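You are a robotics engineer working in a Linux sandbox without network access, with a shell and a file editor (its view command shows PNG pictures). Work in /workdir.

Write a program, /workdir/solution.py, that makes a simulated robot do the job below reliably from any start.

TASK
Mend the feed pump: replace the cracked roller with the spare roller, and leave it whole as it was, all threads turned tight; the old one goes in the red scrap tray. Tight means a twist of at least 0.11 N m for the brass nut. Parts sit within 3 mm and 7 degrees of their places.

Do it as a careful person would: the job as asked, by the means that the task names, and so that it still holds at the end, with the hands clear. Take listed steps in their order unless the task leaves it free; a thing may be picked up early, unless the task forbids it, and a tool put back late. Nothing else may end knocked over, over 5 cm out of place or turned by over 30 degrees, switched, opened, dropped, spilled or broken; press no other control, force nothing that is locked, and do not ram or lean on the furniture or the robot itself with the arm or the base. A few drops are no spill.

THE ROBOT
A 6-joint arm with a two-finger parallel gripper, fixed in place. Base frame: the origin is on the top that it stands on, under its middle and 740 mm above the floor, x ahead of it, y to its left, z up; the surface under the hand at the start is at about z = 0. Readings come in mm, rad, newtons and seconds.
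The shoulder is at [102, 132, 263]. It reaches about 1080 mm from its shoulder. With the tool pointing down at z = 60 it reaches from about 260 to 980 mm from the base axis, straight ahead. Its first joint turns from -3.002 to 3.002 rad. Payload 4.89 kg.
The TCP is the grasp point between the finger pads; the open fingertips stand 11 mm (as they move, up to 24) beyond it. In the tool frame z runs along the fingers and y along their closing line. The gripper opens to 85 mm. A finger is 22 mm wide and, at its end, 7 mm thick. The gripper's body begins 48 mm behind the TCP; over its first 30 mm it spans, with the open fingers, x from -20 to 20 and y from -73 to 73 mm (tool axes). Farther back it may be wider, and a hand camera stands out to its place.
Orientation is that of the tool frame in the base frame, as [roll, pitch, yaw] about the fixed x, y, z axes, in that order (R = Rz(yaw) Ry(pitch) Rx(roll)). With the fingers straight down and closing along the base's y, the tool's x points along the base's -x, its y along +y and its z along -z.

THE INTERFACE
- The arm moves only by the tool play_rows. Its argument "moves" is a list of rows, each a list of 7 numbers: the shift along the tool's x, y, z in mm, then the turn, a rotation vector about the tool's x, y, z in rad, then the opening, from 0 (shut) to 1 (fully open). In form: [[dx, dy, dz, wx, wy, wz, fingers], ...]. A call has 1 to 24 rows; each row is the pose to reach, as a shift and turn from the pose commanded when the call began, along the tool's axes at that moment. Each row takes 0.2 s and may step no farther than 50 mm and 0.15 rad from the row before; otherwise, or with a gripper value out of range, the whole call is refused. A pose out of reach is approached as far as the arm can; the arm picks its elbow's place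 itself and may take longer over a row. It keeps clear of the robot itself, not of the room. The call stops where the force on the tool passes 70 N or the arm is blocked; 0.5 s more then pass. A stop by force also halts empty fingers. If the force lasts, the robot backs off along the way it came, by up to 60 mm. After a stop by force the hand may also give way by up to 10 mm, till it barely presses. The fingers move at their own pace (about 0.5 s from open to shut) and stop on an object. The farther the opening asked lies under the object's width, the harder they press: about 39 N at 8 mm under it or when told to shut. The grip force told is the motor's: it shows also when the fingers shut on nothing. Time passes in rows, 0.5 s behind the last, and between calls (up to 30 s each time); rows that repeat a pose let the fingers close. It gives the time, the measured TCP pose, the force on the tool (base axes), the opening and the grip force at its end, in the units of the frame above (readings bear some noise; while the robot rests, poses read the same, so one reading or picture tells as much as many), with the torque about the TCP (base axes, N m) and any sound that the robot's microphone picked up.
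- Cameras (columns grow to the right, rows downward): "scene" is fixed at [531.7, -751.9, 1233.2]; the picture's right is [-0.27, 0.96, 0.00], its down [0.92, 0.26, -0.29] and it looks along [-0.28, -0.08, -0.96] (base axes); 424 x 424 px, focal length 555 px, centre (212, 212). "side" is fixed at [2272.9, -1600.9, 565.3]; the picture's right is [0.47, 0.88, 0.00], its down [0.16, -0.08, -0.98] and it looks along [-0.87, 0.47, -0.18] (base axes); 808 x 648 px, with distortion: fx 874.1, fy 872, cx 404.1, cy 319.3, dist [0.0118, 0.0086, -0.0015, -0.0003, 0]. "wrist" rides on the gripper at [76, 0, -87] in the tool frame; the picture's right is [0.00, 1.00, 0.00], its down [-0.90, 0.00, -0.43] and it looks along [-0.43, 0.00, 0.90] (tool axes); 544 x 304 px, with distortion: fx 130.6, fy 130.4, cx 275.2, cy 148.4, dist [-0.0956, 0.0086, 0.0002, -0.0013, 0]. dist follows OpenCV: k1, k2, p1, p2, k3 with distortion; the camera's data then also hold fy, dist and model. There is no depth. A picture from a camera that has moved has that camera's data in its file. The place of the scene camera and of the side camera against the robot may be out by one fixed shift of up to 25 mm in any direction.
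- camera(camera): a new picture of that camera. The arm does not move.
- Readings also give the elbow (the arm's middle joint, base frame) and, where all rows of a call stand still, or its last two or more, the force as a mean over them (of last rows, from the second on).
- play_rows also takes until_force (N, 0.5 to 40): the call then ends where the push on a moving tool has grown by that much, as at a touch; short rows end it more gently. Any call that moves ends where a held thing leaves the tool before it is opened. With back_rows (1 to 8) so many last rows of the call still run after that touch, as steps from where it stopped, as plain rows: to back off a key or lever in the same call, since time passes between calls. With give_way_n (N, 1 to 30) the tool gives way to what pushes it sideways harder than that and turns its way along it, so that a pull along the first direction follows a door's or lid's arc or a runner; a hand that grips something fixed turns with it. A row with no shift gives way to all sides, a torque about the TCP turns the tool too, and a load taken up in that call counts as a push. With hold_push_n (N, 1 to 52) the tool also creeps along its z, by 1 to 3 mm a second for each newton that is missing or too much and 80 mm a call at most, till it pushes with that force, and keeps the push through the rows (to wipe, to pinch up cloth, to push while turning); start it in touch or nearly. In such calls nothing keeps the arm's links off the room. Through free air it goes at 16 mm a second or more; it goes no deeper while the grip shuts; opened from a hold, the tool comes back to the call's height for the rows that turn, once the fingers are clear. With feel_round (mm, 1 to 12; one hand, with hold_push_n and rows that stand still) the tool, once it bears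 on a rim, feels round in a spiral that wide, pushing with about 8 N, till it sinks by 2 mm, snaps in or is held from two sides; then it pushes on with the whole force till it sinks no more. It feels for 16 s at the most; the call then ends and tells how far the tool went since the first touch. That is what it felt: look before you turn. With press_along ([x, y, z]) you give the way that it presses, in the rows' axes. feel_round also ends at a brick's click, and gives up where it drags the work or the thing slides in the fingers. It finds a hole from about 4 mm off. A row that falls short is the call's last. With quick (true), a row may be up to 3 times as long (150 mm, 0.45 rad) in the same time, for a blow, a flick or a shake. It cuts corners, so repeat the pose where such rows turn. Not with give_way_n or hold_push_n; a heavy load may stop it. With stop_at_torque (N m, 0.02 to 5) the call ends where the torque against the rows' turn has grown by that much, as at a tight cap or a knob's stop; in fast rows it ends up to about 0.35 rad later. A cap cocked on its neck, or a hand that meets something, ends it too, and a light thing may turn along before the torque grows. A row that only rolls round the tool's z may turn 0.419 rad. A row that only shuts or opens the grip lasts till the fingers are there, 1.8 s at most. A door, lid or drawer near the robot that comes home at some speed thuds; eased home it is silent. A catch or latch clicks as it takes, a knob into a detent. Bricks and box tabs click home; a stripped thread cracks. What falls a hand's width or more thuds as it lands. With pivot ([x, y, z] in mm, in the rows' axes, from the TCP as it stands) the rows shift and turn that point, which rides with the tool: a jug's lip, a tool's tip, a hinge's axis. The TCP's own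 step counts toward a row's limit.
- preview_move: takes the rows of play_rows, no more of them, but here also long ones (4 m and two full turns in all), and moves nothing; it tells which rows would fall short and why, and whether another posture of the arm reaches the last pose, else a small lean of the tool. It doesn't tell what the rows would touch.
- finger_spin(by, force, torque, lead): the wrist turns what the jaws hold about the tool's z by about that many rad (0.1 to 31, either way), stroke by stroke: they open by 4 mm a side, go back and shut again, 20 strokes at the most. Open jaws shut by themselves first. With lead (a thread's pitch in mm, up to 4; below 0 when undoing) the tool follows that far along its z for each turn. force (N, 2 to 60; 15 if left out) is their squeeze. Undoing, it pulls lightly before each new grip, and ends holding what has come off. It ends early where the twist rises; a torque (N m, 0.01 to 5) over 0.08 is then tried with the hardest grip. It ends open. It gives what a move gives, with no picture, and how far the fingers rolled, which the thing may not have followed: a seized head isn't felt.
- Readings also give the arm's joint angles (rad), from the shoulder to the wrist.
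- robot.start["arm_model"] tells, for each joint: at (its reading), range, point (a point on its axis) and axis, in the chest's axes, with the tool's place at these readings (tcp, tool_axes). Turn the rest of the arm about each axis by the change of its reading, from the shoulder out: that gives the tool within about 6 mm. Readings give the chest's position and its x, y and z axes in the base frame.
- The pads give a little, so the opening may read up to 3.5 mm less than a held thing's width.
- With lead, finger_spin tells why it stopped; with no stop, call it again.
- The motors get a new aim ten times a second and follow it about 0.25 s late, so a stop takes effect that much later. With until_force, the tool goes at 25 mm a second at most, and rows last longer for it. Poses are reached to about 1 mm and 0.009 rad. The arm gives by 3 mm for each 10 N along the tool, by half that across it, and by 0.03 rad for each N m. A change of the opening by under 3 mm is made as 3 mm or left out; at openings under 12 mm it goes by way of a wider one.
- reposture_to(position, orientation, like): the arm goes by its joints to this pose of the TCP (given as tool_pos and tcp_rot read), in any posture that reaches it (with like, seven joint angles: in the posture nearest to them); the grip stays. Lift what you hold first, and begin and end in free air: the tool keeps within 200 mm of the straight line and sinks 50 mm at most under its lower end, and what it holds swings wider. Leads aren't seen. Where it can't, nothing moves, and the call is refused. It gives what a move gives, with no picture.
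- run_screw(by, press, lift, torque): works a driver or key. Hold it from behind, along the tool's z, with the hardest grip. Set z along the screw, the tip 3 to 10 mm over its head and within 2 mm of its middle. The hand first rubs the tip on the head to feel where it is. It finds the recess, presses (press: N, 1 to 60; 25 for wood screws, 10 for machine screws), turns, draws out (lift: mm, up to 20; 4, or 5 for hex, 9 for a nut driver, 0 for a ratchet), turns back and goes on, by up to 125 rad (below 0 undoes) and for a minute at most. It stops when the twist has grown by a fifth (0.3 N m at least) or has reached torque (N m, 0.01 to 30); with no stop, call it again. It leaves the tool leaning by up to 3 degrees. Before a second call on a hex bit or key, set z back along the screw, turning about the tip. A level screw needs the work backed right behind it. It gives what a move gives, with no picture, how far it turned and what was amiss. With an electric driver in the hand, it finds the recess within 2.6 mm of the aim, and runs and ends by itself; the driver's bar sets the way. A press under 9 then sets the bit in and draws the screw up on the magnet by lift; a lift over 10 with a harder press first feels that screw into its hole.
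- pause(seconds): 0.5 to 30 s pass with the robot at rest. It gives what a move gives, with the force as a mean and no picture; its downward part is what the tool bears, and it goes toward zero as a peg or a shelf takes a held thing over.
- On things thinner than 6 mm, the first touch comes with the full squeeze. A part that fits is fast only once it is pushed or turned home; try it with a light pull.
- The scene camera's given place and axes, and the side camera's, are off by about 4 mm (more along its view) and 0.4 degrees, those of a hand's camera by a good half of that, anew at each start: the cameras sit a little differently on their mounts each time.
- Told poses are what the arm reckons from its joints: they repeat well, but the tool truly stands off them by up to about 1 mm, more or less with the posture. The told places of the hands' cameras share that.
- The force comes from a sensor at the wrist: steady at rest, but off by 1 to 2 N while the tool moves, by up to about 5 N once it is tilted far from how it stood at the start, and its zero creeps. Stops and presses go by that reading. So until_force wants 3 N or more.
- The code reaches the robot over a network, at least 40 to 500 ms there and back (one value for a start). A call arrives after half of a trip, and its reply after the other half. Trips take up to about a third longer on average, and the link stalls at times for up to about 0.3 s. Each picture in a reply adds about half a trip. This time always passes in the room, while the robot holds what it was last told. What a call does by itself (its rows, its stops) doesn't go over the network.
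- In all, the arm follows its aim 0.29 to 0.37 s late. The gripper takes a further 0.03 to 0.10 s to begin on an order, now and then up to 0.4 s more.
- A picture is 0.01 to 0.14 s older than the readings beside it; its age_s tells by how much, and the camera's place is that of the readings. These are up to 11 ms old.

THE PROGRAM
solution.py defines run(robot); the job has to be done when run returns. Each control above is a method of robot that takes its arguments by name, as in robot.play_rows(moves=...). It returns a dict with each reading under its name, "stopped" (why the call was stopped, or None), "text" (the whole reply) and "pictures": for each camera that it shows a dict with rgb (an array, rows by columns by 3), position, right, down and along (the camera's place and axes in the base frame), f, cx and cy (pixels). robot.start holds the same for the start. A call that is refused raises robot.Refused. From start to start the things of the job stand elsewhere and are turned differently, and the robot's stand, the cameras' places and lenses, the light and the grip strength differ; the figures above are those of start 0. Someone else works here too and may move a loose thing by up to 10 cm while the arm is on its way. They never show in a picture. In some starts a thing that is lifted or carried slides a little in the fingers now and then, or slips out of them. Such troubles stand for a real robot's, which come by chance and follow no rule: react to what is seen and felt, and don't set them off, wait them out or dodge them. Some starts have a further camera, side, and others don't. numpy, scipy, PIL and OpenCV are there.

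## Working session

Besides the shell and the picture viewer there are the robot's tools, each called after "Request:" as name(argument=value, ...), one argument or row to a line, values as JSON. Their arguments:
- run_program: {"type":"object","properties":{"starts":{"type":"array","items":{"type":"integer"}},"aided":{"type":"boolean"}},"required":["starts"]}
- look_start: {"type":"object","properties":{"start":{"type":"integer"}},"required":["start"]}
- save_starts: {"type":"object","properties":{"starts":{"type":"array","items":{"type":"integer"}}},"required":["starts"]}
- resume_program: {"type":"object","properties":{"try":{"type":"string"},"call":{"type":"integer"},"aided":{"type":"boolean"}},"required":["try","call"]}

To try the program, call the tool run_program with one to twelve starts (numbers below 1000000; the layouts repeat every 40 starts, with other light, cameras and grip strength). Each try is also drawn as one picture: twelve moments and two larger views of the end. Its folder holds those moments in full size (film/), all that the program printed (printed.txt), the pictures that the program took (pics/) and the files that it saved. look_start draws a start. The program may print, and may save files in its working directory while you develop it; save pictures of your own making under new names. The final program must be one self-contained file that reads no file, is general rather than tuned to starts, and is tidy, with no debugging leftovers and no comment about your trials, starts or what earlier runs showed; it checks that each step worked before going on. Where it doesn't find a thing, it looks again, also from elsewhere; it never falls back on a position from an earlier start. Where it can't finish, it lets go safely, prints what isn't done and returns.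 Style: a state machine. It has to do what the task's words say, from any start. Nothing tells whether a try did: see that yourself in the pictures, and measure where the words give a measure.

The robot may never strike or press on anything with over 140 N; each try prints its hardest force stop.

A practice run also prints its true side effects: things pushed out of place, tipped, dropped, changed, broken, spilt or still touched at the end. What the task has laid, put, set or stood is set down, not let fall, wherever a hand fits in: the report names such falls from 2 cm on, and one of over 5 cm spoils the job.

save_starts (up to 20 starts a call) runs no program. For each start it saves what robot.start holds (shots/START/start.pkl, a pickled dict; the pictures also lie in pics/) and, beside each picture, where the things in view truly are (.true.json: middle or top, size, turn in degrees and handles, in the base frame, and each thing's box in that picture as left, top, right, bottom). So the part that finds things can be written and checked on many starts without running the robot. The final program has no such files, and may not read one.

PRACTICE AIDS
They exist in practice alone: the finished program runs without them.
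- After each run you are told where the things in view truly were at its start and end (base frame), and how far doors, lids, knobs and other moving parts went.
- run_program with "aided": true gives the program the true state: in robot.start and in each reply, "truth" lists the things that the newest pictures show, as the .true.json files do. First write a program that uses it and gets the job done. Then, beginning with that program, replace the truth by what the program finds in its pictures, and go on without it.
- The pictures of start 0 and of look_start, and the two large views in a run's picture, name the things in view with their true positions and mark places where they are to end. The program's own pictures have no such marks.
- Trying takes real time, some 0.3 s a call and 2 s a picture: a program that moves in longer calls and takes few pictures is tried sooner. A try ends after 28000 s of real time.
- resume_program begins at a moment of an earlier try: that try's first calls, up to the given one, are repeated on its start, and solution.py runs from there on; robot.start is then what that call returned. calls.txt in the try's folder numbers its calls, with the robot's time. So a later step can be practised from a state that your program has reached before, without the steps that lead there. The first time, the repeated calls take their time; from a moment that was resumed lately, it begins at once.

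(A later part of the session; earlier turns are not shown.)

View /tmp/a.png

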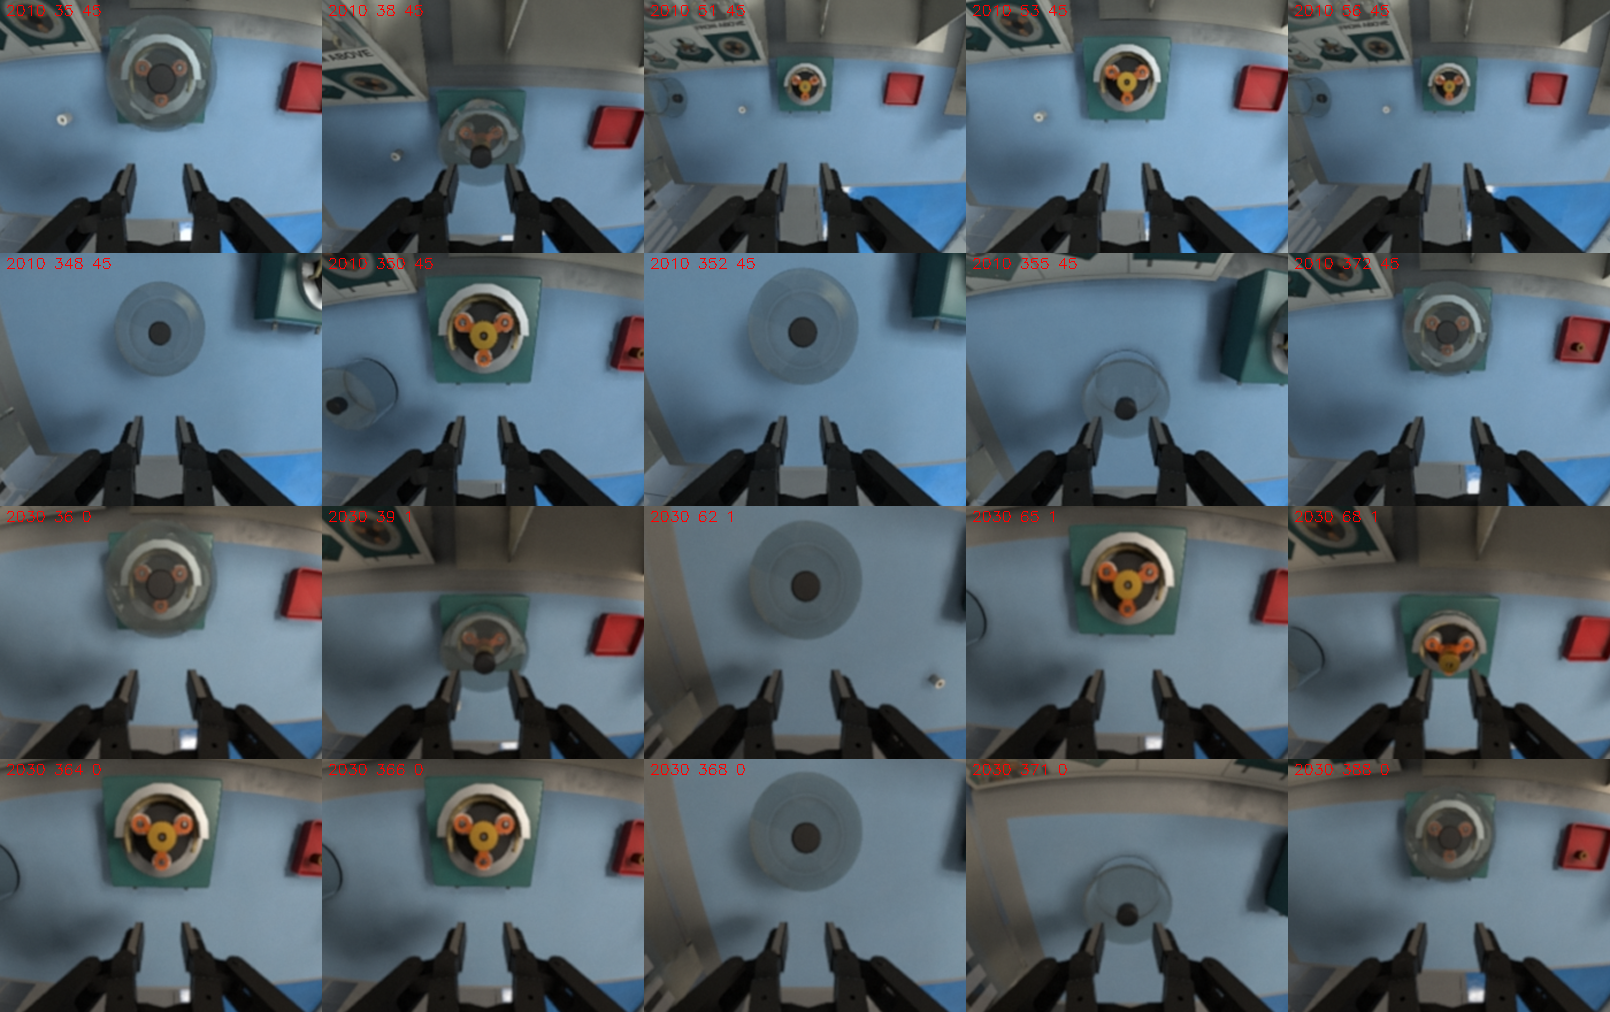

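```bash
cd /workdir; cat /tmp/ed.py; cat dev/build.sh; cat dev/p2.py
```

```text
def sub(f,a,b):
    f='/workdir/dev/'+f; s=open(f).read(); assert s.count(a)==1,(f,s.count(a),a); open(f,'w').write(s.replace(a,b))
cd /workdir
cat dev/p1.py dev/p2.py dev/p3.py > /tmp/final.py
if [ "$1" = final ]; then cp /tmp/final.py solution.py; else cat /tmp/final.py dev/logged.py dev/hooks.py $2 > solution.py; fi
python3 -m py_compile solution.py; python3 -m pyflakes /tmp/final.py 2>/dev/null; wc -l /tmp/final.py


# ---------------------------------------------------------------------------- the arm

SHOULDER = np.array([60.0, 0.0, 263.0])
UPPER_ARM, FOREARM, WRIST_OFFSET, STRETCH = 425.0, 392.0, 133.7, 806.0
FULL_OPENING, TIP, CAMERA_SIDE, WRIST_ROLL = 85.0, 24.0, 76.0, 2.8

TURNS = sorted(np.linspace(-np.pi, np.pi, 24, endpoint=False), key=abs)


def axes(yaw, tilt):
    """The tool's axes. The yaw points to the camera's side; a tilt swings the fingers that way."""
    return about_z(yaw) @ np.diag([1, -1, -1]) @ about_y(tilt)


def bearing(point):
    return np.arctan2(point[1] - SHOULDER[1], point[0] - SHOULDER[0])


def heading(point):
    """Angle of the arm's first joint when its wrist stands over the point."""
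    return bearing(point) - np.arcsin(min(1.0, WRIST_OFFSET / apart(point, SHOULDER)))


def tool_pose(point, yaw, tilt=0.0):
    """A pose (x, y, z, yaw, tilt) whose yaw is counted from the middle of the wrist's range."""
    middle = heading(point) + np.pi
    return np.array([*point, middle + wrap(yaw - middle), tilt])


def raised(pose, by):
    return pose + [0, 0, by, 0, 0]


def at_height(pose, z):
    return raised(pose, z - pose[2])


def drawn_back(pose, by):
    return pose - np.append(by * axes(*pose[3:])[:, 2], [0, 0])


def line(start, end, step):
    count = max(np.linalg.norm(end[:3] - start[:3]) / step, np.linalg.norm(end[3:] - start[3:]) / 0.12, 1)
    return list(np.linspace(start, end, int(np.ceil(count)) + 1)[1:])


def hand_spheres(pose, opening):
    """Spheres (x, y, z, radius) that cover the camera, the gripper and its fingers."""
    spheres = [[CAMERA_SIDE, 0, -95, 24], [50, 0, -105, 20], [0, 0, -65, 22]]
    for side in (-1, 1):
        spheres += [[x, side * (opening / 2 + 4), z, 6] for x in (-6, 6) for z in (18, 6, -6)]
        spheres += [[0, side * (opening / 2 + 14), -22, 17], [0, side * (opening / 4 + 36), -42, 19],
                    [0, side * 52, -64, 22]]
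    spheres = np.array(spheres, float)
    return np.column_stack([pose[:3] + spheres[:, :3] @ axes(*pose[3:]).T, spheres[:, 3]])


def arm_spheres(pose):
    """Spheres that cover the forearm and the wrist, and by how much the arm is overstretched;
    None where it cannot take the pose at all."""
    camera_side, _, fingers = axes(*pose[3:]).T
    hand = pose[:3] - 242 * fingers
    side = about_z(heading(hand))[:, 1]
    link = np.cross(side, fingers) / np.linalg.norm(np.cross(side, fingers))
    wrist, shoulder = hand + 100 * link, SHOULDER + (WRIST_OFFSET - 127) * side
    knuckle = wrist - 127 * side
    span = np.linalg.norm(knuckle - shoulder)
    if not 250 < span < STRETCH + 24 or link @ camera_side < np.cos(WRIST_ROLL + 0.1):
        return None, 0
    way, along = (knuckle - shoulder) / span, min((span ** 2 + UPPER_ARM ** 2 - FOREARM ** 2) / (2 * span), UPPER_ARM)
    elbow = shoulder + along * way + np.sqrt(UPPER_ARM ** 2 - along ** 2) * np.cross(way, side)
    limbs = ((elbow, knuckle, 16), (knuckle - 20 * side, wrist + 20 * side, 6),
             (wrist + 20 * link, hand, 5), (hand, pose[:3] - 85 * fingers, 7))
    centres = np.vstack([np.linspace(*limb) for limb in limbs])
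    return np.column_stack([centres, np.full(len(centres), 41.0)]), max(span - STRETCH, 0)


class Arm:
    """Turns poses in the base frame into the robot's relative rows."""

    def __init__(self, robot):
        self.robot, self.reading = robot, robot.start
        self.opening = min(self.width, FULL_OPENING)
        self.unloaded, self.heard = 0.0, ""
        self.adopt_reading()

    position = property(lambda self: np.array(self.reading["tool_pos"], float))
    rotation = property(lambda self: Rotation.from_euler("xyz", self.reading["tcp_rot"]).as_matrix())
    width = property(lambda self: self.reading["width"])
    roll = property(lambda self: self.reading["joint angles"][-1])
    push = property(lambda self: self.reading.get("mean force", self.reading["force"])[2] - self.unloaded)

    def adopt_reading(self):
        """Take the measured pose for the commanded one."""
        side, fingers = np.cross(UP, self.rotation[:, 1]), self.rotation[:, 2]
        self.pose = tool_pose(self.position, np.arctan2(side[1], side[0]), np.arctan2(fingers @ side, -fingers[2]))
        self.aim = self.position, self.rotation

    def aim_at(self, pose):
        self.pose, self.aim = pose, (pose[:3], axes(*pose[3:]))

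    def send(self, rows, **options):
        """Play rows; tells why the robot stopped early, or None."""
        moves = [[*map(float, row), self.opening / FULL_OPENING] for row in rows]
        self.reading = self.robot.play_rows(moves=moves, **options)
        self.heard += self.reading.get("heard", "")
        return self.reading["stopped"]

    def follow(self, poses, **options):
        for first in range(0, len(poses), 24):
            batch, (origin, tool) = poses[first:first + 24], self.aim
            rows = [[*(pose[:3] - origin) @ tool, *Rotation.from_matrix(tool.T @ axes(*pose[3:])).as_rotvec()]
                    for pose in batch]
            stopped = self.send(rows, **options)
            if stopped:
                self.adopt_reading()
                return stopped
            self.aim_at(batch[-1])
        return None

    def move(self, goal, step=40.0):
        """Go straight through free air."""
        for _ in range(2):
            stopped = self.follow(line(self.pose, goal, step))
            if stopped:
                raise Trouble(f"the arm stopped on its way ({stopped})")
            if np.linalg.norm(self.position - goal[:3]) < 5:
                return
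            self.adopt_reading()
            if np.linalg.norm(self.reading["force"]) > 8:
                raise Trouble("the hand met something on its way")
        raise NoRoom("the arm fell short of its goal")

    def retreat(self, by):
        """Draw the fingers back, as far as the arm reaches."""
        with contextlib.suppress(NoRoom):
            self.move(drawn_back(self.pose, by), 12)

    def align(self, goal):
        """Come down onto a pose, always the same way round, until the joints' play is cancelled."""
        across = np.append(about_z(heading(goal)) @ [0, 3.0, 0], [0.02, 0])
        path = [raised(goal + across, 8), raised(goal, 8), raised(goal, 8), raised(goal, 4), goal, goal]
        for _ in range(4):
            stopped = self.follow(line(self.pose, path[0], 30) + path[1:])
            if stopped:
                raise Trouble(f"the arm stopped on its way ({stopped})")
            lean = Rotation.from_matrix(axes(*goal[3:]).T @ self.rotation).magnitude()
            if apart(self.position, goal) < 0.5 and lean < 0.008:
                break
            self.adopt_reading()
        self.unloaded += self.push

    def lower(self, goal, force, step=2.0):
        """Go down to a pose; tells whether something was touched before that."""
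        start = self.pose
        stopped = self.follow(line(start, goal, step), until_force=force)
        if stopped and "force" not in stopped:
            raise Trouble(f"the arm stopped on its way down ({stopped})")
        if stopped:
            self.aim_at(start + (goal - start) * (self.position[2] - start[2]) / (goal[2] - start[2]))
        return bool(stopped)

    def press(self, force):
        """Push down with a force for a while."""
        self.send([[0] * 6] * 15, hold_push_n=force)
        self.adopt_reading()

    def drag(self, by, force):
        """Push down while the leaning hand backs off along the floor."""
        back = np.append(level(drawn_back(self.pose, 1) - self.pose), [0, 0])
        self.follow(line(self.pose, self.pose + by * back / np.linalg.norm(back), 2),
                    hold_push_n=force, press_along=(-UP @ self.rotation).tolist())
        self.adopt_reading()

    def tug(self):
        """Whether what the fingers hold is fast."""
        pose = self.pose
        self.follow([raised(pose, 5)] * 4)
        fast = self.push < -2
        self.follow([pose] * 3)
        return fast

    def grip(self, opening):
        self.opening = opening
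        self.send([[0] * 6] * 2)
        return self.width

    def roll_to(self, roll, pitch=0.0, **options):
        """Roll the wrist (up: clockwise from above), following a thread of this pitch."""
        before, angle = self.roll, roll - self.roll
        stroke = np.array([0, 0, angle * pitch / (2 * np.pi), 0, 0, angle])
        rows = list(np.linspace(0, stroke, int(abs(angle) / 0.4) + 2)[1:])
        stopped = self.send(rows + rows[-1:], **options)
        done = stroke * (np.clip((self.roll - before) / angle, 0, 1) if stopped else 1)
        self.aim_at(self.pose - [0, 0, done[2], done[5], 0])
        return stopped

    def tighten(self, torque):
        """Spin a nut down; tells whether it stood still under the torque."""
        self.reading = self.robot.finger_spin(by=8, force=25, torque=torque, lead=PITCH)
        self.opening = self.width
        self.adopt_reading()
        return "torque" in (self.reading["stopped"] or "") and abs(self.reading["fingers rolled"]) < 0.6


# ---------------------------------------------------------------------------- the bench

class Grasp(namedtuple("Grasp", "part width offset axes tilt lean")):
    """How a part sits in the hand (its middle and its axes, told in the tool's axes), the hand's
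    tilt for setting it down, and the lean in which it then comes to rest."""

    lean_held = property(lambda self: np.arccos(np.clip(axes(0, self.tilt)[2] @ self.axes[:, 2], -1, 1)))

    def pose(self, point, yaw):
        """The pose, with this yaw of the tool, that sets the part's middle down at a point."""
        return tool_pose(point - axes(yaw, self.tilt) @ self.offset, yaw, self.tilt)

    def place(self, pose):
        tool = axes(*pose[3:])
        across = tool @ self.axes[:, 1]
        return Place(pose[:3] + tool @ self.offset, np.arctan2(-across[0], across[1]), self.lean)

    def spheres(self, pose):
        rim, body = (self.part.spread - 9) * circle(12), self.part.drums[-1]
        low = min(body.low + 9, 0)
        rims = np.vstack([rim + z * UP for z in (low, max(low, body.high - 9))])
        return np.column_stack([pose[:3] + (self.offset + rims @ self.axes.T) @ axes(*pose[3:]).T, np.full(24, 9.0)])


def grasp_of(part, place, yaw, tilt=0.0):
    """A grasp of the part at its place, and the pose in which it is made. Upside down, the cover
    is taken by its rim and the retainer by a ring."""
    tool, width = axes(yaw, tilt), 2 * part.drums[0].radius
    own = tool.T @ place.axes
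    if place.lean > QUARTER and part is not NUT:
        width, handle = (3, [0, SHELL.radius - 1, SHELL.low + 10]) if part is COVER else (15, PINS[0] - 4.5 * UP)
        offset = [0, 0, TIP - 4] - own @ handle
    elif place.lean == QUARTER and part is not COVER:
        offset = np.array([0, 0, TIP - 2])
    else:
        top = tool.T @ place.end_towards(UP).axes[:, 2] if part is NUT else own[:, 2]
        offset = [0, 0, TIP - 10] - (part.tips + abs(top) @ [11, 0, 10]) * top
    return Grasp(part, width, offset, own, tilt, place.lean), tool_pose(place.point - tool @ offset, yaw, tilt)


def handholds(part, place):
    """The places that look alike for a fallen part, each with the hand's yaw for gripping it."""
    if part in (COVER, NUT):
        turns = TURNS if place.lean == np.pi else [0]
    else:
        turns = [0, THIRD, -THIRD] if part is RETAINER else [0, np.pi]
    return [(place._replace(yaw=place.yaw + turn), place.yaw + turn - QUARTER * (part is RETAINER)) for turn in turns]


def righting_grasps(part, place):
    """The hand takes a fallen part leaning one way and sets it down leaning the other way, so that
    it tips upright. Overturned, the cover and the nut first tip onto their sides."""
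    low, high = (-0.6, 0.7) if place.lean == np.pi else (-0.5, 0.6)
    lean, swing = QUARTER if part is not RETAINER and place.lean > QUARTER else 0.0, min(place.lean, high - low)
    swings = (0, low, low + swing), (np.pi, high, high - swing)
    for (same, yaw), (turn, first, last) in itertools.product(handholds(part, place), swings):
        grasp, pose = grasp_of(part, same, yaw + turn, first)
        yield grasp._replace(tilt=last, lean=lean), pose


def moving_grasps(part, place):
    """Grasps that carry a fallen part as it lies."""
    tilts = (0,) if part is COVER else (0, 0.25, -0.25, 0.45, -0.45)
    turns = (0, np.pi) if part in (COVER, RETAINER) else (0, QUARTER)
    for tilt, turn, (same, yaw) in itertools.product(tilts, turns, handholds(part, place)):
        yield grasp_of(part, same, yaw + turn, tilt)


def to_box(points, low, high):
    return np.linalg.norm(np.maximum(np.maximum(low - points, points - high), 0), axis=1)


def to_drums(points, drums):
    """Distance to the nearest of some standing drums (x, y, radius, top)."""
    x, y, radius, top = np.reshape(drums, (-1, 4)).T[..., None]
    beside, above = apart(points.T, (x, y)) - radius, points[:, 2] - top
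    return np.hypot(np.maximum(beside, 0), np.maximum(above, 0)).min(0, initial=np.inf)


def to_sheet(points, left, right, start, end):
    """Distance to a sheet that runs along x, and from start to end in y and z."""
    way, offset = np.subtract(end, start), points[:, 1:] - start
    across = offset - np.clip(offset @ way / (way @ way), 0, 1)[:, None] * way
    return np.hypot(np.linalg.norm(across, axis=1), points[:, 0] - np.clip(points[:, 0], left, right))


class Bench:
    """What stands in the arm's way. The frame has the pump at its origin, the scrap tray
    towards x and the standing cards towards y."""

    ROOMY = 12.0

    def __init__(self, pump):
        self.frame = self.pump = pump
        self.tray, self.card_foot = pump.point, 0.0  # both are measured from high above
        self.fitted, self.loose = {COVER, NUT, RETAINER, CRACKED}, {}

    facing = property(lambda self: self.frame.yaw + QUARTER)

    def measure_card(self, view):
        """The pump's card hides the mat from its foot on."""
        strip = grid(Place(self.frame.to_base([-230, 25, 0]), self.frame.yaw), (100, 45), 0, 1)
        self.card_foot = (np.median(view.colour_at("mat", strip), axis=1) > 0.4).sum() - 20.0

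    def past_tray(self, points):
        """How far points lie outside the tray's walls, as seen from above."""
        return (abs((points - self.tray) @ self.frame.axes)[..., :2] - TRAY_HALF).max(-1)

    def floor(self, point):
        """Height of what a loose part rests on there."""
        if apart(point, self.pump.point) < HEAD_RADIUS - 8:
            return ROTOR_TOP
        if (abs(self.pump.to_own(point)[:2]) < BODY_HALF).all():
            return BODY_TOP
        return TRAY_FLOOR if self.past_tray(point) < 0 else 0.0

    def mistaken(self, part, point):
        """The pump's own rollers, the tube's track and the head's rim are as pale as the spare."""
        return part is SPARE and to_drums(self.pump.to_own(point)[None], HEAD)[0] < 1

    def distance(self, points, ignore=None):
        """How far the points are from the cards, the wall, the pump, the tray and the loose parts."""
        own, at_pump, foot = self.frame.to_own(points), self.pump.to_own(points), self.card_foot
        drums = [drum for part, place in self.loose.items() if part is not ignore for drum in part.footprint(place)]
        if COVER in self.fitted:
            drums.append((*self.pump.point[:2], COVER.spread, COVER.seat + 8))
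        return np.min([to_sheet(own, -520, -60, (foot - 4, 0), (foot + 148, 264)),
                       to_sheet(own, -520, -60, (foot + 148, 264), (foot + 170, 264)),
                       to_sheet(own, -45, 378, (98, 0), (130, 264)),
                       to_sheet(own, -45, 378, (130, 264), (296, 0)),
                       to_box(own, [435, -70, 0], [700, 300, 265]),
                       own[:, 0] + 525,
                       to_box(at_pump, [*-BODY_HALF, 0], [*BODY_HALF, BODY_TOP]),
                       to_box(at_pump, [-50, -76, 0], [50, 0, 42]),
                       np.hypot(self.past_tray(points), np.maximum(points[:, 2] - TRAY_TOP, 0)),
                       to_drums(at_pump, HEAD), to_drums(points, drums)], axis=0)

    def gaps(self, poses, opening, grasp=None, ignore=None):
        """For each pose, the least gap between the bench and the robot with what it holds.
        The arm's shape is known less well than the hand's, so its gaps count half."""
        def gap(pose):
            arm, overstretch = arm_spheres(pose)
            if arm is None:
                return -100.0
            spheres = np.vstack([arm, hand_spheres(pose, opening)] + ([grasp.spheres(pose)] if grasp else []))
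            if (spheres[:, 2] - spheres[:, 3]).min() < -4:
                return -100.0
            each = self.distance(spheres[:, :3], ignore) - spheres[:, 3]
            return min(each[:len(arm)].min() / 2, each[len(arm):].min(), -overstretch or np.inf)

        return np.array([gap(pose) for pose in poses])

    def best(self, options, room):
        """The first option that is roomy, else the roomiest one that is free at all."""
        tried = [(0.0, None)]
        for option in options:
            tried.append((room(option), option))
            if tried[-1][0] >= self.ROOMY:
                break
        choice = max(tried, key=lambda trial: trial[0])[1]
        if choice is None:
            raise NoRoom("there is no room for the arm")
        return choice

    def route(self, start, goal, opening, grasp):
        """Corners of a free way: up, across and down. What is held stays as low as it can."""
        def ends(pose):
            return [pose] + [at_height(pose, z) for z in (70, 120, 185, 240, 300, 340) if z > pose[2] + 10]

        def upright(pose):
            x = self.frame.to_own(pose[:3])[0]
            return np.append(self.frame.to_base([x, -70, pose[2]]), [pose[3], 0])

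        def crossings(a, b):
            """Straight, round the front of the pump, with the hand's turn first or last, or by a step.
            A leaning hand may also stand up and go along the middle of the mat."""
            x, y, _ = self.frame.to_own((a + b)[:3] / 2)
            front = np.append(self.frame.to_base([x, min(y, -130), max(a[2], b[2])]), (a + b)[3:] / 2)
            steps = line(a, b, 25)[:-1] if grasp and abs(a[2] - b[2]) > 30 else []
            yield from ([], [front], [np.append(a[:3], b[3:])], [np.append(b[:3], a[3:])])
            yield from ([at_height(pose, a[2]), at_height(pose, b[2])] for pose in steps)
            if max(abs(a[4]), abs(b[4])) > 0.1:
                yield [upright(a), upright(b)]

        def effort(corners):
            points = np.array(corners)[:, :3]
            heights = (points[1:, 2] + points[:-1, 2]) / 2 - min(start[2], goal[2])
            return np.linalg.norm(np.diff(points, axis=0), axis=1) @ (1 + heights / 25 * bool(grasp)) + len(points)

        def room(corners):
            """Near its ends a way may be as tight as they are."""
            poses = np.array([pose for a, b in zip(corners, corners[1:]) for pose in line(a, b, 16)])
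            near = [gap + 0.3 * np.linalg.norm((poses - end)[:, :3], axis=1) for end, gap in zip((start, goal), tight)]
            allowance = np.clip(self.ROOMY + 1 - np.minimum(*near), 0, 25)
            return (self.gaps(poses, opening, grasp) + allowance).min()

        tight = self.gaps([start, goal], opening, grasp)
        ways = [[start, a, *via, b, goal] for a in ends(start) for b in ends(goal) for via in crossings(a, b)]
        way = self.best(sorted(ways, key=effort), room)
        return [b for a, b in zip(way, way[1:]) if b is not a]

    def viewpoint(self, point, height, opening, grasp):
        """A pose from which the wrist camera looks as straight down on a point as may be. For a
        point far from the robot the hand turns aside, so as not to hide it."""
        def pose(aside, turn, rise):
            eye, yaw = point + about_z(self.facing) @ [aside, 0, height + rise], self.facing + turn
            return tool_pose(eye - about_z(yaw) @ [CAMERA_SIDE, 0, 0], yaw)

        stands = [(0, 0), (36, 0), (CAMERA_SIDE, 0), *itertools.product((50, 100, 150, 220), (1.6, -1.6))]
        poses = [pose(*stand, rise) for stand in stands for rise in (0, 40, 100)]
        return self.best(poses, lambda pose: self.gaps([pose], opening, grasp)[0])

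    def room_to_take(self, part, pose):
        poses = [raised(pose, 20), *(drawn_back(pose, by) for by in (0, 25, 52))]
        return self.gaps(poses, part.opening, ignore=part).min() + 4

    def room_to_return(self, part, place):
        """The room for taking a part up again, though it may have settled a little askew."""
        if not place.lean:
            return self.room_to_take(part, grasp_of(part, place, self.facing)[1])
        askew = [righting_grasps(part, place._replace(yaw=place.yaw + error)) for error in (-0.1, 0.1)]
        return min(max(self.room_to_take(part, pose) for _, pose in grasps) for grasps in askew)

    def plan_grasp(self, part, place):
        """A grasp of a loose part, and its pose: upright and square to the bench if possible.
        A fallen part is moved as it lies only where there is little room to right it."""
        def room(option):
            return min(self.room_to_take(part, option[1]), 6 if option[0].lean == place.lean > 0 else np.inf)

        if place.lean:
            return self.best([*righting_grasps(part, place), *moving_grasps(part, place)], room)
        usual = self.facing + (wrap(place.yaw - self.pump.yaw, part.symmetry) if part.symmetry else 0)
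        leaning = [(turn, side * tilt) for tilt in (0.2, 0.35, 0.5, 0.65) for turn in TURNS for side in (1, -1)]
        options = [(turn, 0) for turn in TURNS] + leaning
        return self.best((grasp_of(part, place, usual + turn, tilt) for turn, tilt in options), room)

    def plan_parking(self, grasp, near):
        """A pose that puts the held part on the mat, near a point and well away from the rest."""
        part = grasp.part
        others = [(place.point, other.spread + 40 * (COVER in (part, other))) for other, place in self.loose.items()]
        others += [(self.tray, TRAY_HALF[0] + 40 * (part is COVER)), (self.pump.point, 85)]

        def drawback(point):
            crowding = sum(max(0, size + part.spread + 45 - apart(point, other)) for other, size in others)
            astray = abs(apart(point, self.pump.point) - 300) if part is COVER else apart(point, near)
            return 5 * crowding + astray + 1.5 * apart(point, SHOULDER)

        def room(pose):
            """The hand also has to get away, and to come back for the part."""
            gap = self.gaps([pose, raised(pose, 45), raised(pose, 130)], part.opening, grasp).min()
            if gap <= 0:
                return gap
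            return min(gap, self.room_to_take(part, pose), self.room_to_return(part, grasp.place(pose)) - 4)

        spots = grid(Place(self.frame.to_base([0, -120, 0]), self.frame.yaw), (320, 80), part.rest(grasp.lean_held), 20)
        spots = sorted(spots.reshape(-1, 3), key=drawback)[:150]
        turns = TURNS if grasp.tilt or grasp.lean else (0,)
        return self.best((grasp.pose(spot, self.facing + turn) for spot in spots for turn in turns), room)

    def plan_scrapping(self, grasp):
        """A pose that puts the held part in the tray; the hand may lean away from the cards."""
        spot = self.tray + about_z(self.frame.yaw) @ [-10, -14, TRAY_FLOOR + grasp.part.rest()]
        poses = [grasp._replace(tilt=tilt).pose(spot, self.facing) for tilt in np.arange(0, 0.36, 0.05)]
        return self.best(poses, lambda pose: self.gaps([pose], grasp.part.opening)[0] + 4)

    def likely_spots(self, view, part, hand):
        """Where on the mat, in the tray or on the pump the picture shows the part's colour; best first."""
        def free(point):
            x, y, _ = self.frame.to_own(point)
            sight = np.linspace(point, view.eye, 40)[2:-4]
            past_hand = np.linalg.norm(sight[:, None] - hand[2:, :3], axis=2) > hand[2:, 3]
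            known = any(apart(point, place.point) < other.spread + 6 for other, place in self.loose.items())
            return (y < (self.card_foot + 15 if x < -60 else 95) and not known and not self.mistaken(part, point)
                    and past_hand.all() and self.distance(sight).min() > 0)

        knob, found = part.drums[0], []
        radii = knob.radius / 2, (part.spread + knob.radius) / 2 + 3
        for lean in (0, *part.leans):
            height = part.rest(lean) + knob.high / 2
            mat = grid(Place(self.frame.to_base([0, -130, 0]), self.frame.yaw), (480, 230), height, 2)
            top = grid(self.pump, BODY_HALF, BODY_TOP + 6 + height, 2)
            on_mat, on_top = (blobs(view, part.colour, points, *radii) for points in (mat, top))
            on_mat *= mean_within(view.colour_at("mat", mat) + view.colour_at("red", mat), 14)
            if part is SPARE:  # beside the mat the bench is as pale as the roller
                on_mat = np.maximum(on_mat, specks(view, part.colour, mat, radii[0]))
            found += peaks(on_mat, mat, 15, 0.05) + peaks(0.6 * on_top, top, 15, 0.05)
        spots = []
        for _, point in sorted(found, key=lambda peak: -peak[0]):
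            if all(apart(point, other) > 6 for other in spots) and free(point):
                spots.append(point)
        return spots
```

```bash
cd /workdir; cat dev/p3.py
```

```text
# ---------------------------------------------------------------------------- the job

class State(Enum):
    SURVEY = "find the pump, the tray and the spare roller"
    CALIBRATE = "measure the wrist camera's mount"
    REMOVE_COVER = "take the cover off"
    REMOVE_NUT = "unscrew the brass nut"
    REMOVE_RETAINER = "lift the retainer off"
    SCRAP_ROLLER = "put the cracked roller in the scrap tray"
    FIT_ROLLER = "fit the spare roller"
    FIT_RETAINER = "put the retainer back"
    FIT_NUT = "screw the brass nut on tight"
    FIT_COVER = "press the cover home"
    WITHDRAW = "take the hand clear"
    RECOVER = "free the hand and look round again"
    GIVE_UP = "let go safely"
    DONE = "nothing"


STEPS = [state for state in State if state not in (State.RECOVER, State.GIVE_UP)]
HIGH = 340.0
VANTAGES = ((0, 16, HIGH), (-190, -30, 220), (190, -10, 220), (0, -110, 220))
NUDGES = ((0, 0), (1.8, 0), (-1.8, 0), (0, 1.8), (0, -1.8))
FINE, ROUGH = 10.0, 28.0  # how far a part's height may be out, before and after a mishap
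TIGHTENING_TORQUE = 0.18  # some of it is lost in the fingers; 0.11 N m has to reach the nut


def above_head(pose):
    return at_height(pose, max(pose[2] + 32, STUD_TOP + 42))


class Job:
    """Each state has a method of its name, which may be begun again after a Trouble."""

    TRIES = 5

    def __init__(self, robot):
        self.robot, self.arm = robot, Arm(robot)
        self.mount, self.mat_tint, self.bench = NO_CORRECTION, None, None
        self.grasp = None  # what the hand holds
        self.in_doubt = None  # the loose part that was being handled
        self.pin = 0  # the one that bore the cracked roller
        self.nut_top = UP  # the nut's ends look alike, but it only threads one way up

    def run(self):
        state, step, troubles = STEPS[0], 0, 0
        while state is not State.DONE:
            try:
                getattr(self, state.name.lower())()
            except (Trouble, self.robot.Refused) as trouble:
                print(f"Could not {state.value}: {trouble}")
                troubles += 1
                if state is State.GIVE_UP:
                    break
                state = State.RECOVER if troubles < self.TRIES else State.GIVE_UP
                continue
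            if state is State.GIVE_UP:
                break
            if state is not State.RECOVER:
                step, troubles = step + 1, 0
            state = STEPS[step]
        left = [state.value for state in STEPS[step:-1]]
        print("Not done: " + "; ".join(left) if left else "The pump is mended.")

    # ------------------------------------------------------------------------ states

    def survey(self):
        self.arm.grip(COVER.opening)
        self.bench = Bench(self.find_pump())
        self.look_round()
        self.search(SPARE)

    def calibrate(self):
        """The cover's knob, seen from all sides, tells how the camera sits on the hand."""
        knob, sightings = self.sight(COVER), []
        from_above = [(turn, CAMERA_SIDE) for turn in (-QUARTER, 0, QUARTER)]
        for turn, back in from_above + [(turn, 0) for turn in (1.1, 0, -1.2, -2.4)]:
            yaw = self.bench.facing + turn
            self.travel(tool_pose(knob.point + about_z(yaw) @ [-back, 0, 52], yaw))
            view = self.look()
            seen = match(view, COVER, knob, 8)
            if seen.sure:
                sightings.append((view.picture, view.project(seen.place.point), seen.place.point))
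        if len(sightings) < 5:
            raise Trouble("the knob is not seen from all sides")
        mount, misfit = solve_mount(sightings, COVER.seat)
        if misfit > 0.8:
            raise Trouble("the views of the knob do not agree")
        self.mount = mount

    def remove_cover(self):
        if COVER in self.bench.fitted:
            self.take(COVER, self.sight(COVER))
            self.lift_out()
            self.park()

    def remove_nut(self):
        if NUT in self.bench.fitted:
            self.take(NUT, self.sight(NUT))
            self.unscrew()
            self.lift_out()
            self.park()

    def remove_retainer(self):
        if RETAINER in self.bench.fitted:
            self.take(RETAINER, self.sight(RETAINER))
            self.lift_out()
            self.park()

    def scrap_roller(self):
        bench = self.bench
        if CRACKED in bench.fitted:
            view = self.look_down(level(bench.pump.point, CRACKED.seat))
            rings = bench.pump.to_base(PINS[:, None] + 6.5 * circle(12) + (CRACKED.seat + ROLLER.high) * UP)
            self.pin = view.colour_at(CRACKED.colour, rings).mean(1).argmax()
            self.sight(self.rotor())
            self.take(CRACKED, self.seat(CRACKED))
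            self.lift_out()
        elif bench.past_tray(self.locate(CRACKED).point) > 0:
            self.fetch(CRACKED)
        if self.grasp:
            bench.tray = spot_tray(self.look_down(bench.tray, 70), bench.tray, 200)
            self.set_down(bench.plan_scrapping(self.grasp))
        if bench.past_tray(self.locate(CRACKED).point) > 0:
            raise Trouble("the cracked roller is not in the tray")

    def fit_roller(self):
        if SPARE not in self.bench.fitted:
            self.sight(self.rotor())
            self.fetch(SPARE, slant=0.35)
            self.insert(force=20, slack=7)
            self.leave_fitted()
        self.check_fitted(SPARE)

    def fit_retainer(self):
        if RETAINER not in self.bench.fitted:
            self.sight(self.rotor())
            self.fetch(RETAINER)
            self.check_grasp()
            self.insert(force=20, slack=4.2)
            self.leave_fitted()
        self.check_fitted(RETAINER)

    def fit_nut(self):
        arm, begun = self.arm, NUT in self.bench.fitted
        if begun:
            on_stud = self.sight(NUT)
            self.take(NUT, on_stud._replace(point=on_stud.point + THREAD / 2 * UP))
        else:
            self.sight(RETAINER)
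            self.fetch(NUT)
            self.insert(force=6, slack=THREAD + 3)
        top = arm.position[2]
        self.start_thread()
        self.screw_down()
        jammed = not begun and top - arm.position[2] < THREAD / 2
        self.leave_fitted()
        if jammed:
            self.remove_nut()
            raise Trouble("the nut jammed above its seat")
        self.check_fitted(NUT)

    def fit_cover(self):
        arm = self.arm
        if COVER in self.bench.fitted:
            self.take(COVER, self.sight(COVER))
        else:
            self.sight(NUT)
            self.fetch(COVER)
            arm.heard = ""
            self.insert(force=8, slack=7)
        for force in (30, 50, 50):
            if "snap" not in arm.heard:
                arm.press(force)
        if "snap" not in arm.heard:
            raise Trouble("the cover does not snap home")
        self.leave_fitted()
        self.check_fitted(COVER)

    def withdraw(self):
        self.travel(self.bench.viewpoint(self.bench.pump.point, 280, self.arm.opening, None))

    def recover(self):
        self.free_hand()
        if not self.bench:
            return
        bench, part = self.bench, self.in_doubt
        bench.pump = fit_pump(self.look_round(), bench.pump) or self.find_pump()
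        if part and part not in bench.loose and self.in_seat(part):
            bench.fitted.add(part)
        elif part:
            bench.fitted.discard(part)
            if bench.floor(self.locate(part).point) >= BODY_TOP:
                self.pick_up(part)
                self.park(ROUGH)

    def give_up(self):
        try:
            self.free_hand()
        except Trouble:
            self.arm.lower(at_height(self.arm.pose, TIP + 2), 5)
            self.arm.grip(COVER.opening)
        self.arm.move(raised(self.arm.pose, 50))

    # ------------------------------------------------------------------------ looking

    def picture(self, camera):
        return self.robot.camera(camera=camera)["pictures"][camera]

    def look(self):
        return View(self.picture("wrist"), self.mount, self.mat_tint)

    def look_down(self, point, height=45.0):
        self.travel(self.bench.viewpoint(point, height, self.arm.width, self.grasp))
        return self.look()

    def look_from_high(self, point):
        """Swing round the shoulder, above everything on the bench, till the camera is over a point."""
        arm = self.arm
        arm.move(at_height(arm.pose, max(HIGH, arm.pose[2])))
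        start, goal = bearing(arm.pose), bearing(point)
        radius = min(apart(point, SHOULDER) + 60, 820)
        for angle in np.linspace(start, goal, 2 + int(abs(goal - start) / 0.8))[1:]:
            arm.move(tool_pose(level(SHOULDER, HIGH) + about_z(angle) @ [radius, 0, 0], angle + np.pi))
        return self.look()

    def find_pump(self):
        def spots():
            scene = self.picture("scene")
            for tint in (MAT_TINT, None):
                yield from spot_pump(View(scene, mat_tint=tint))[:2]
            for angle in (-1.4, -0.9, -0.4, 0.1, 0.6):
                yield from spot_pump(self.look_from_high(SHOULDER + about_z(angle) @ [760, 0, 0]))[:1]

        for spot in spots():
            view = self.look_from_high(spot)
            for point in spot_pump(view)[:2]:
                pump = apart(point, spot) < 150 and fit_pump(view, Place(point, bearing(point) + QUARTER))
                if pump:
                    self.mat_tint = view.mat_tint
                    return pump
        raise Trouble("the pump is not to be seen")

    def look_round(self):
        """A view of the whole mat, which shows where the tray and the nearest card stand."""
        bench = self.bench
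        view = self.look_down(bench.frame.to_base(VANTAGES[0]), 0)
        bench.tray = spot_tray(view, bench.frame.to_base([200, -60, 0]), 260)
        bench.measure_card(view)
        return view

    def search(self, part):
        """Look closely at each likely spot, as seen from one side after the other."""
        bench, tried = self.bench, []
        bench.loose.pop(part, None)
        for vantage in VANTAGES:
            view = self.look_down(bench.frame.to_base(vantage), 0)
            spots = bench.likely_spots(view, part, hand_spheres(self.arm.pose, self.arm.width))
            for spot in [spot for spot in spots if all(apart(spot, other) > 6 for other in tried)][:4]:
                tried.append(spot)
                with contextlib.suppress(NoRoom):
                    if self.measure(part, spot, 80, 12):
                        return bench.loose[part]
        raise Trouble(f"the {part.name} is not to be seen")

    def measure(self, part, point, height, reach):
        """Look down on a point from a height; tells whether the part is there, and notes its place."""
        floor = self.bench.floor(point)
        seen = match_loose(self.look_down(level(point, floor + part.rest()), height), part, point, floor, reach)
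        if not seen.sure or self.bench.mistaken(part, seen.place.point):
            return False
        self.bench.loose[part] = seen.place.end_towards(self.nut_top) if part is NUT else seen.place
        return True

    def locate(self, part):
        """Measure a loose part where it was last seen; search for it if it is not there."""
        loose = self.bench.loose
        return loose[part] if part in loose and self.measure(part, loose[part].point, 45, 8) else self.search(part)

    def seat(self, part):
        pump = self.bench.pump
        if part in (CRACKED, SPARE):
            return Place(pump.to_base(PINS[self.pin] + part.seat * UP), pump.yaw + self.pin * THIRD)
        return Place(level(pump.point, part.seat), pump.yaw)

    def rotor(self):
        return rollers_on([pin for pin in range(3) if pin != self.pin or SPARE in self.bench.fitted])

    def sight(self, part):
        """Look straight down on a part on the pump's axis, and take the pump's place from it."""
        guess = self.seat(part)
        seen = match(self.look_down(guess.point), part, guess, 12, 0.2 if part.symmetry else 0)
        if not seen.sure:
            raise Trouble(f"the {part.name} is not to be seen in the pump")
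        self.bench.pump = Place(level(seen.place.point), seen.place.yaw)
        return seen.place

    def in_seat(self, part):
        view = self.look_down(level(self.bench.pump.point, part.seat), 40 + part.rest() / 2)
        return match(view, part, self.seat(part), 6).sure

    def check_fitted(self, part):
        if not self.in_seat(part):
            raise Trouble(f"the {part.name} is not to be seen in its seat")
        self.in_doubt = None

    def check_grasp(self):
        """See how far the held part has turned in the fingers."""
        part, pose = self.grasp.part, self.over_seat()
        self.travel(raised(pose, 10))
        expected = self.grasp.place(np.append(self.arm.position, self.arm.pose[3:]))
        seen = match(self.look(), part, expected, 5, 0.2, PLUMB)
        self.grasp = self.grasp._replace(axes=self.grasp.axes @ about_z(seen.place.yaw - expected.yaw))

    # ------------------------------------------------------------------------ handling

    def travel(self, goal):
        for corner in self.bench.route(self.arm.pose, goal, self.arm.width, self.grasp):
            self.arm.move(corner)

    def holds(self, grasp):
        return not self.arm.opening and -13 < self.arm.width - grasp.width < 6

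    def take(self, part, place, plan=None, slack=0.0):
        """Grip a part, after a last look from just above it; the fingers may end short by slack."""
        arm = self.arm
        grasp, pose = plan or grasp_of(part, place, place.yaw + QUARTER)
        arm.grip(part.opening)
        self.travel(above_head(pose) if part in self.bench.fitted else drawn_back(pose, 32 + slack))
        if not slack:
            seen = match(self.look(), part, place, 6)
            if seen.score < 0.07 or apart(seen.place.point, place.point) > 5:
                raise Trouble(f"the {part.name} is no longer where it was seen")
        arm.align(drawn_back(pose, 18 + slack))
        if arm.lower(pose, 6, 3) and arm.pose[2] > pose[2] + slack:
            raise Trouble(f"the fingers met something on their way to the {part.name}")
        arm.grip(0)
        if not self.holds(grasp):
            raise Trouble(f"the fingers did not close on the {part.name}")
        self.grasp = grasp

    def pick_up(self, part):
        """Lift a loose part from where it was just measured; tells whether it stood well there."""
        bench, place = self.bench, self.bench.loose[part]
        awkward = place.lean or bench.floor(place.point) >= BODY_TOP
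        self.take(part, place, bench.plan_grasp(part, place), FINE if place.lean else ROUGH if awkward else 0)
        del bench.loose[part]
        self.arm.move(raised(self.arm.pose, 20), 10)
        return not awkward

    def fetch(self, part, slant=0.0):
        """Pick up a loose part. If it has fallen over, lies on the pump or takes more than this
        slant of the hand, it is first stood where it is easier to get at."""
        self.in_doubt = part
        self.locate(part)
        for _ in range(6):
            if self.pick_up(part) and 0 <= self.grasp.tilt <= slant or part is CRACKED:
                return
            self.park(ROUGH)
        raise Trouble(f"the {part.name} cannot be taken from above")

    def unscrew(self):
        arm = self.arm
        for _ in range(12):
            arm.roll_to(-WRIST_ROLL, PITCH)
            if not arm.tug():
                return
            arm.grip(NUT.opening)
            arm.roll_to(WRIST_ROLL)
            arm.grip(0)
        raise Trouble("the nut does not come off")

    def start_thread(self):
        """Turn the nut under a light push till it is fast. Upside down, it slides along the stud."""
        arm, grasp = self.arm, self.grasp
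        self.bench.fitted.discard(NUT)
        for _ in range(4):
            if grasp.place(arm.pose).point[2] < NUT.seat + THREAD / 3:
                self.grasp = grasp._replace(axes=grasp.axes @ about_y(np.pi), lean=np.pi)
                raise Trouble("the nut is upside down")
            arm.follow([raised(arm.pose, -1.5)] * 3)
            arm.roll_to(-WRIST_ROLL)
            arm.roll_to(WRIST_ROLL, PITCH, stop_at_torque=0.12)
            if arm.tug():
                self.bench.fitted.add(NUT)
                return
            arm.roll_to(-WRIST_ROLL, PITCH / 2)
            arm.lower(raised(arm.pose, -THREAD), 4)
        raise Trouble("the nut does not take the thread")

    def screw_down(self):
        """Run the nut most of the way down in long strokes, then tighten it."""
        arm = self.arm
        for _ in range(5):
            arm.grip(NUT.opening)
            arm.roll_to(-WRIST_ROLL)
            arm.grip(0)
            if arm.roll_to(WRIST_ROLL, PITCH, stop_at_torque=0.12):
                break
        if not any(arm.tighten(TIGHTENING_TORQUE) for _ in range(10)):
            raise Trouble("the nut does not come tight")

    def lift_out(self):
        arm, part = self.arm, self.grasp.part
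        seated = arm.pose
        stopped = arm.follow(line(seated, raised(seated, 30), 2 if part is COVER else 4))
        if not stopped and arm.push < -8:
            arm.move(seated, 2)
            raise Trouble(f"the {part.name} sticks")
        self.bench.fitted.remove(part)
        self.in_doubt = part
        if stopped:
            raise Trouble(f"the {part.name} was lost ({stopped})")
        arm.move(at_height(seated, max(arm.pose[2], self.over_seat()[2] + 10)), 12)
        arm.move(raised(self.over_seat(), 10))

    def over_seat(self):
        """The pose in which the held part hangs over its seat, clear of its pin or the stud."""
        part, seat = self.grasp.part, self.seat(self.grasp.part)
        yaw = seat.yaw + QUARTER
        if part.symmetry:
            yaw += wrap(seat.yaw - self.grasp.place(self.grasp.pose(seat.point, yaw)).yaw, part.symmetry)
        top = PIN_TOP if part in (CRACKED, SPARE) else STUD_TOP
        return self.grasp.pose(level(seat.point, top + 8 + part.rest()), yaw)

    def insert(self, force, slack):
        """Lower the held part till it bears within slack of its seat; if it catches, try beside."""
        arm, part, over = self.arm, self.grasp.part, self.over_seat()
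        seated = over[2] + part.seat - self.grasp.place(over).point[2]
        self.travel(raised(over, 10))
        for x, y in NUDGES:
            arm.align(over + np.append(about_z(over[3]) @ [x, y, 0], [0, 0]))
            arm.lower(at_height(arm.pose, seated - 4 - 0.6 * force), force)
            height = arm.position[2] - seated
            if -3 < height < slack:
                return
            arm.move(at_height(arm.pose, over[2] + 8), 8)
            if height < 0:
                break
        raise Trouble(f"the {part.name} does not go into its seat")

    def leave_fitted(self):
        arm, part, self.grasp = self.arm, self.grasp.part, None
        self.bench.fitted.add(part)
        arm.grip(part.opening)
        arm.move(above_head(arm.pose), 12)

    def set_down(self, pose, doubt=FINE):
        """Lower the held part till it bears, and let go. A retainer that comes down on its edge
        is first drawn over towards its underside."""
        arm, grasp = self.arm, self.grasp
        self.travel(raised(pose, doubt + 10))
        arm.move(raised(pose, doubt), 10)
        touched = arm.lower(raised(pose, -doubt), 4, 1.5)
        if touched and grasp.part is RETAINER and grasp.lean_held > grasp.lean + 1:
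            arm.drag(36, 10)
        self.bench.loose[grasp.part], self.grasp = grasp.place(arm.pose), None
        if grasp.part is NUT:
            self.nut_top = self.bench.loose[NUT].axes[:, 2]
        arm.grip(grasp.part.opening)
        arm.retreat(doubt + 22)
        if not touched:
            raise Trouble(f"the {grasp.part.name} was not felt to touch down")

    def park(self, doubt=FINE):
        part = self.grasp.part
        self.set_down(self.bench.plan_parking(self.grasp, self.arm.pose), doubt)
        self.locate(part)

    def free_hand(self):
        """Leave what is fast in the pump, set down what is loose, and rise."""
        arm, grasp = self.arm, self.grasp
        arm.adopt_reading()
        if grasp and self.holds(grasp) and grasp.part not in self.bench.fitted:
            if apart(arm.pose, self.bench.pump.point) < HEAD_RADIUS:
                arm.move(at_height(arm.pose, max(arm.pose[2], self.over_seat()[2] + 10)), 6)
            self.set_down(self.bench.plan_parking(grasp, arm.pose), ROUGH)
        else:
            self.grasp = None
            if not arm.opening:
                arm.grip(max(arm.width + 10, SPARE.opening))
            if self.bench and apart(arm.pose, self.bench.pump.point) < HEAD_RADIUS:
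                arm.move(above_head(arm.pose), 12)
            elif arm.pose[2] < 110:
                arm.retreat(32)


def run(robot):
    Job(robot).run()
```

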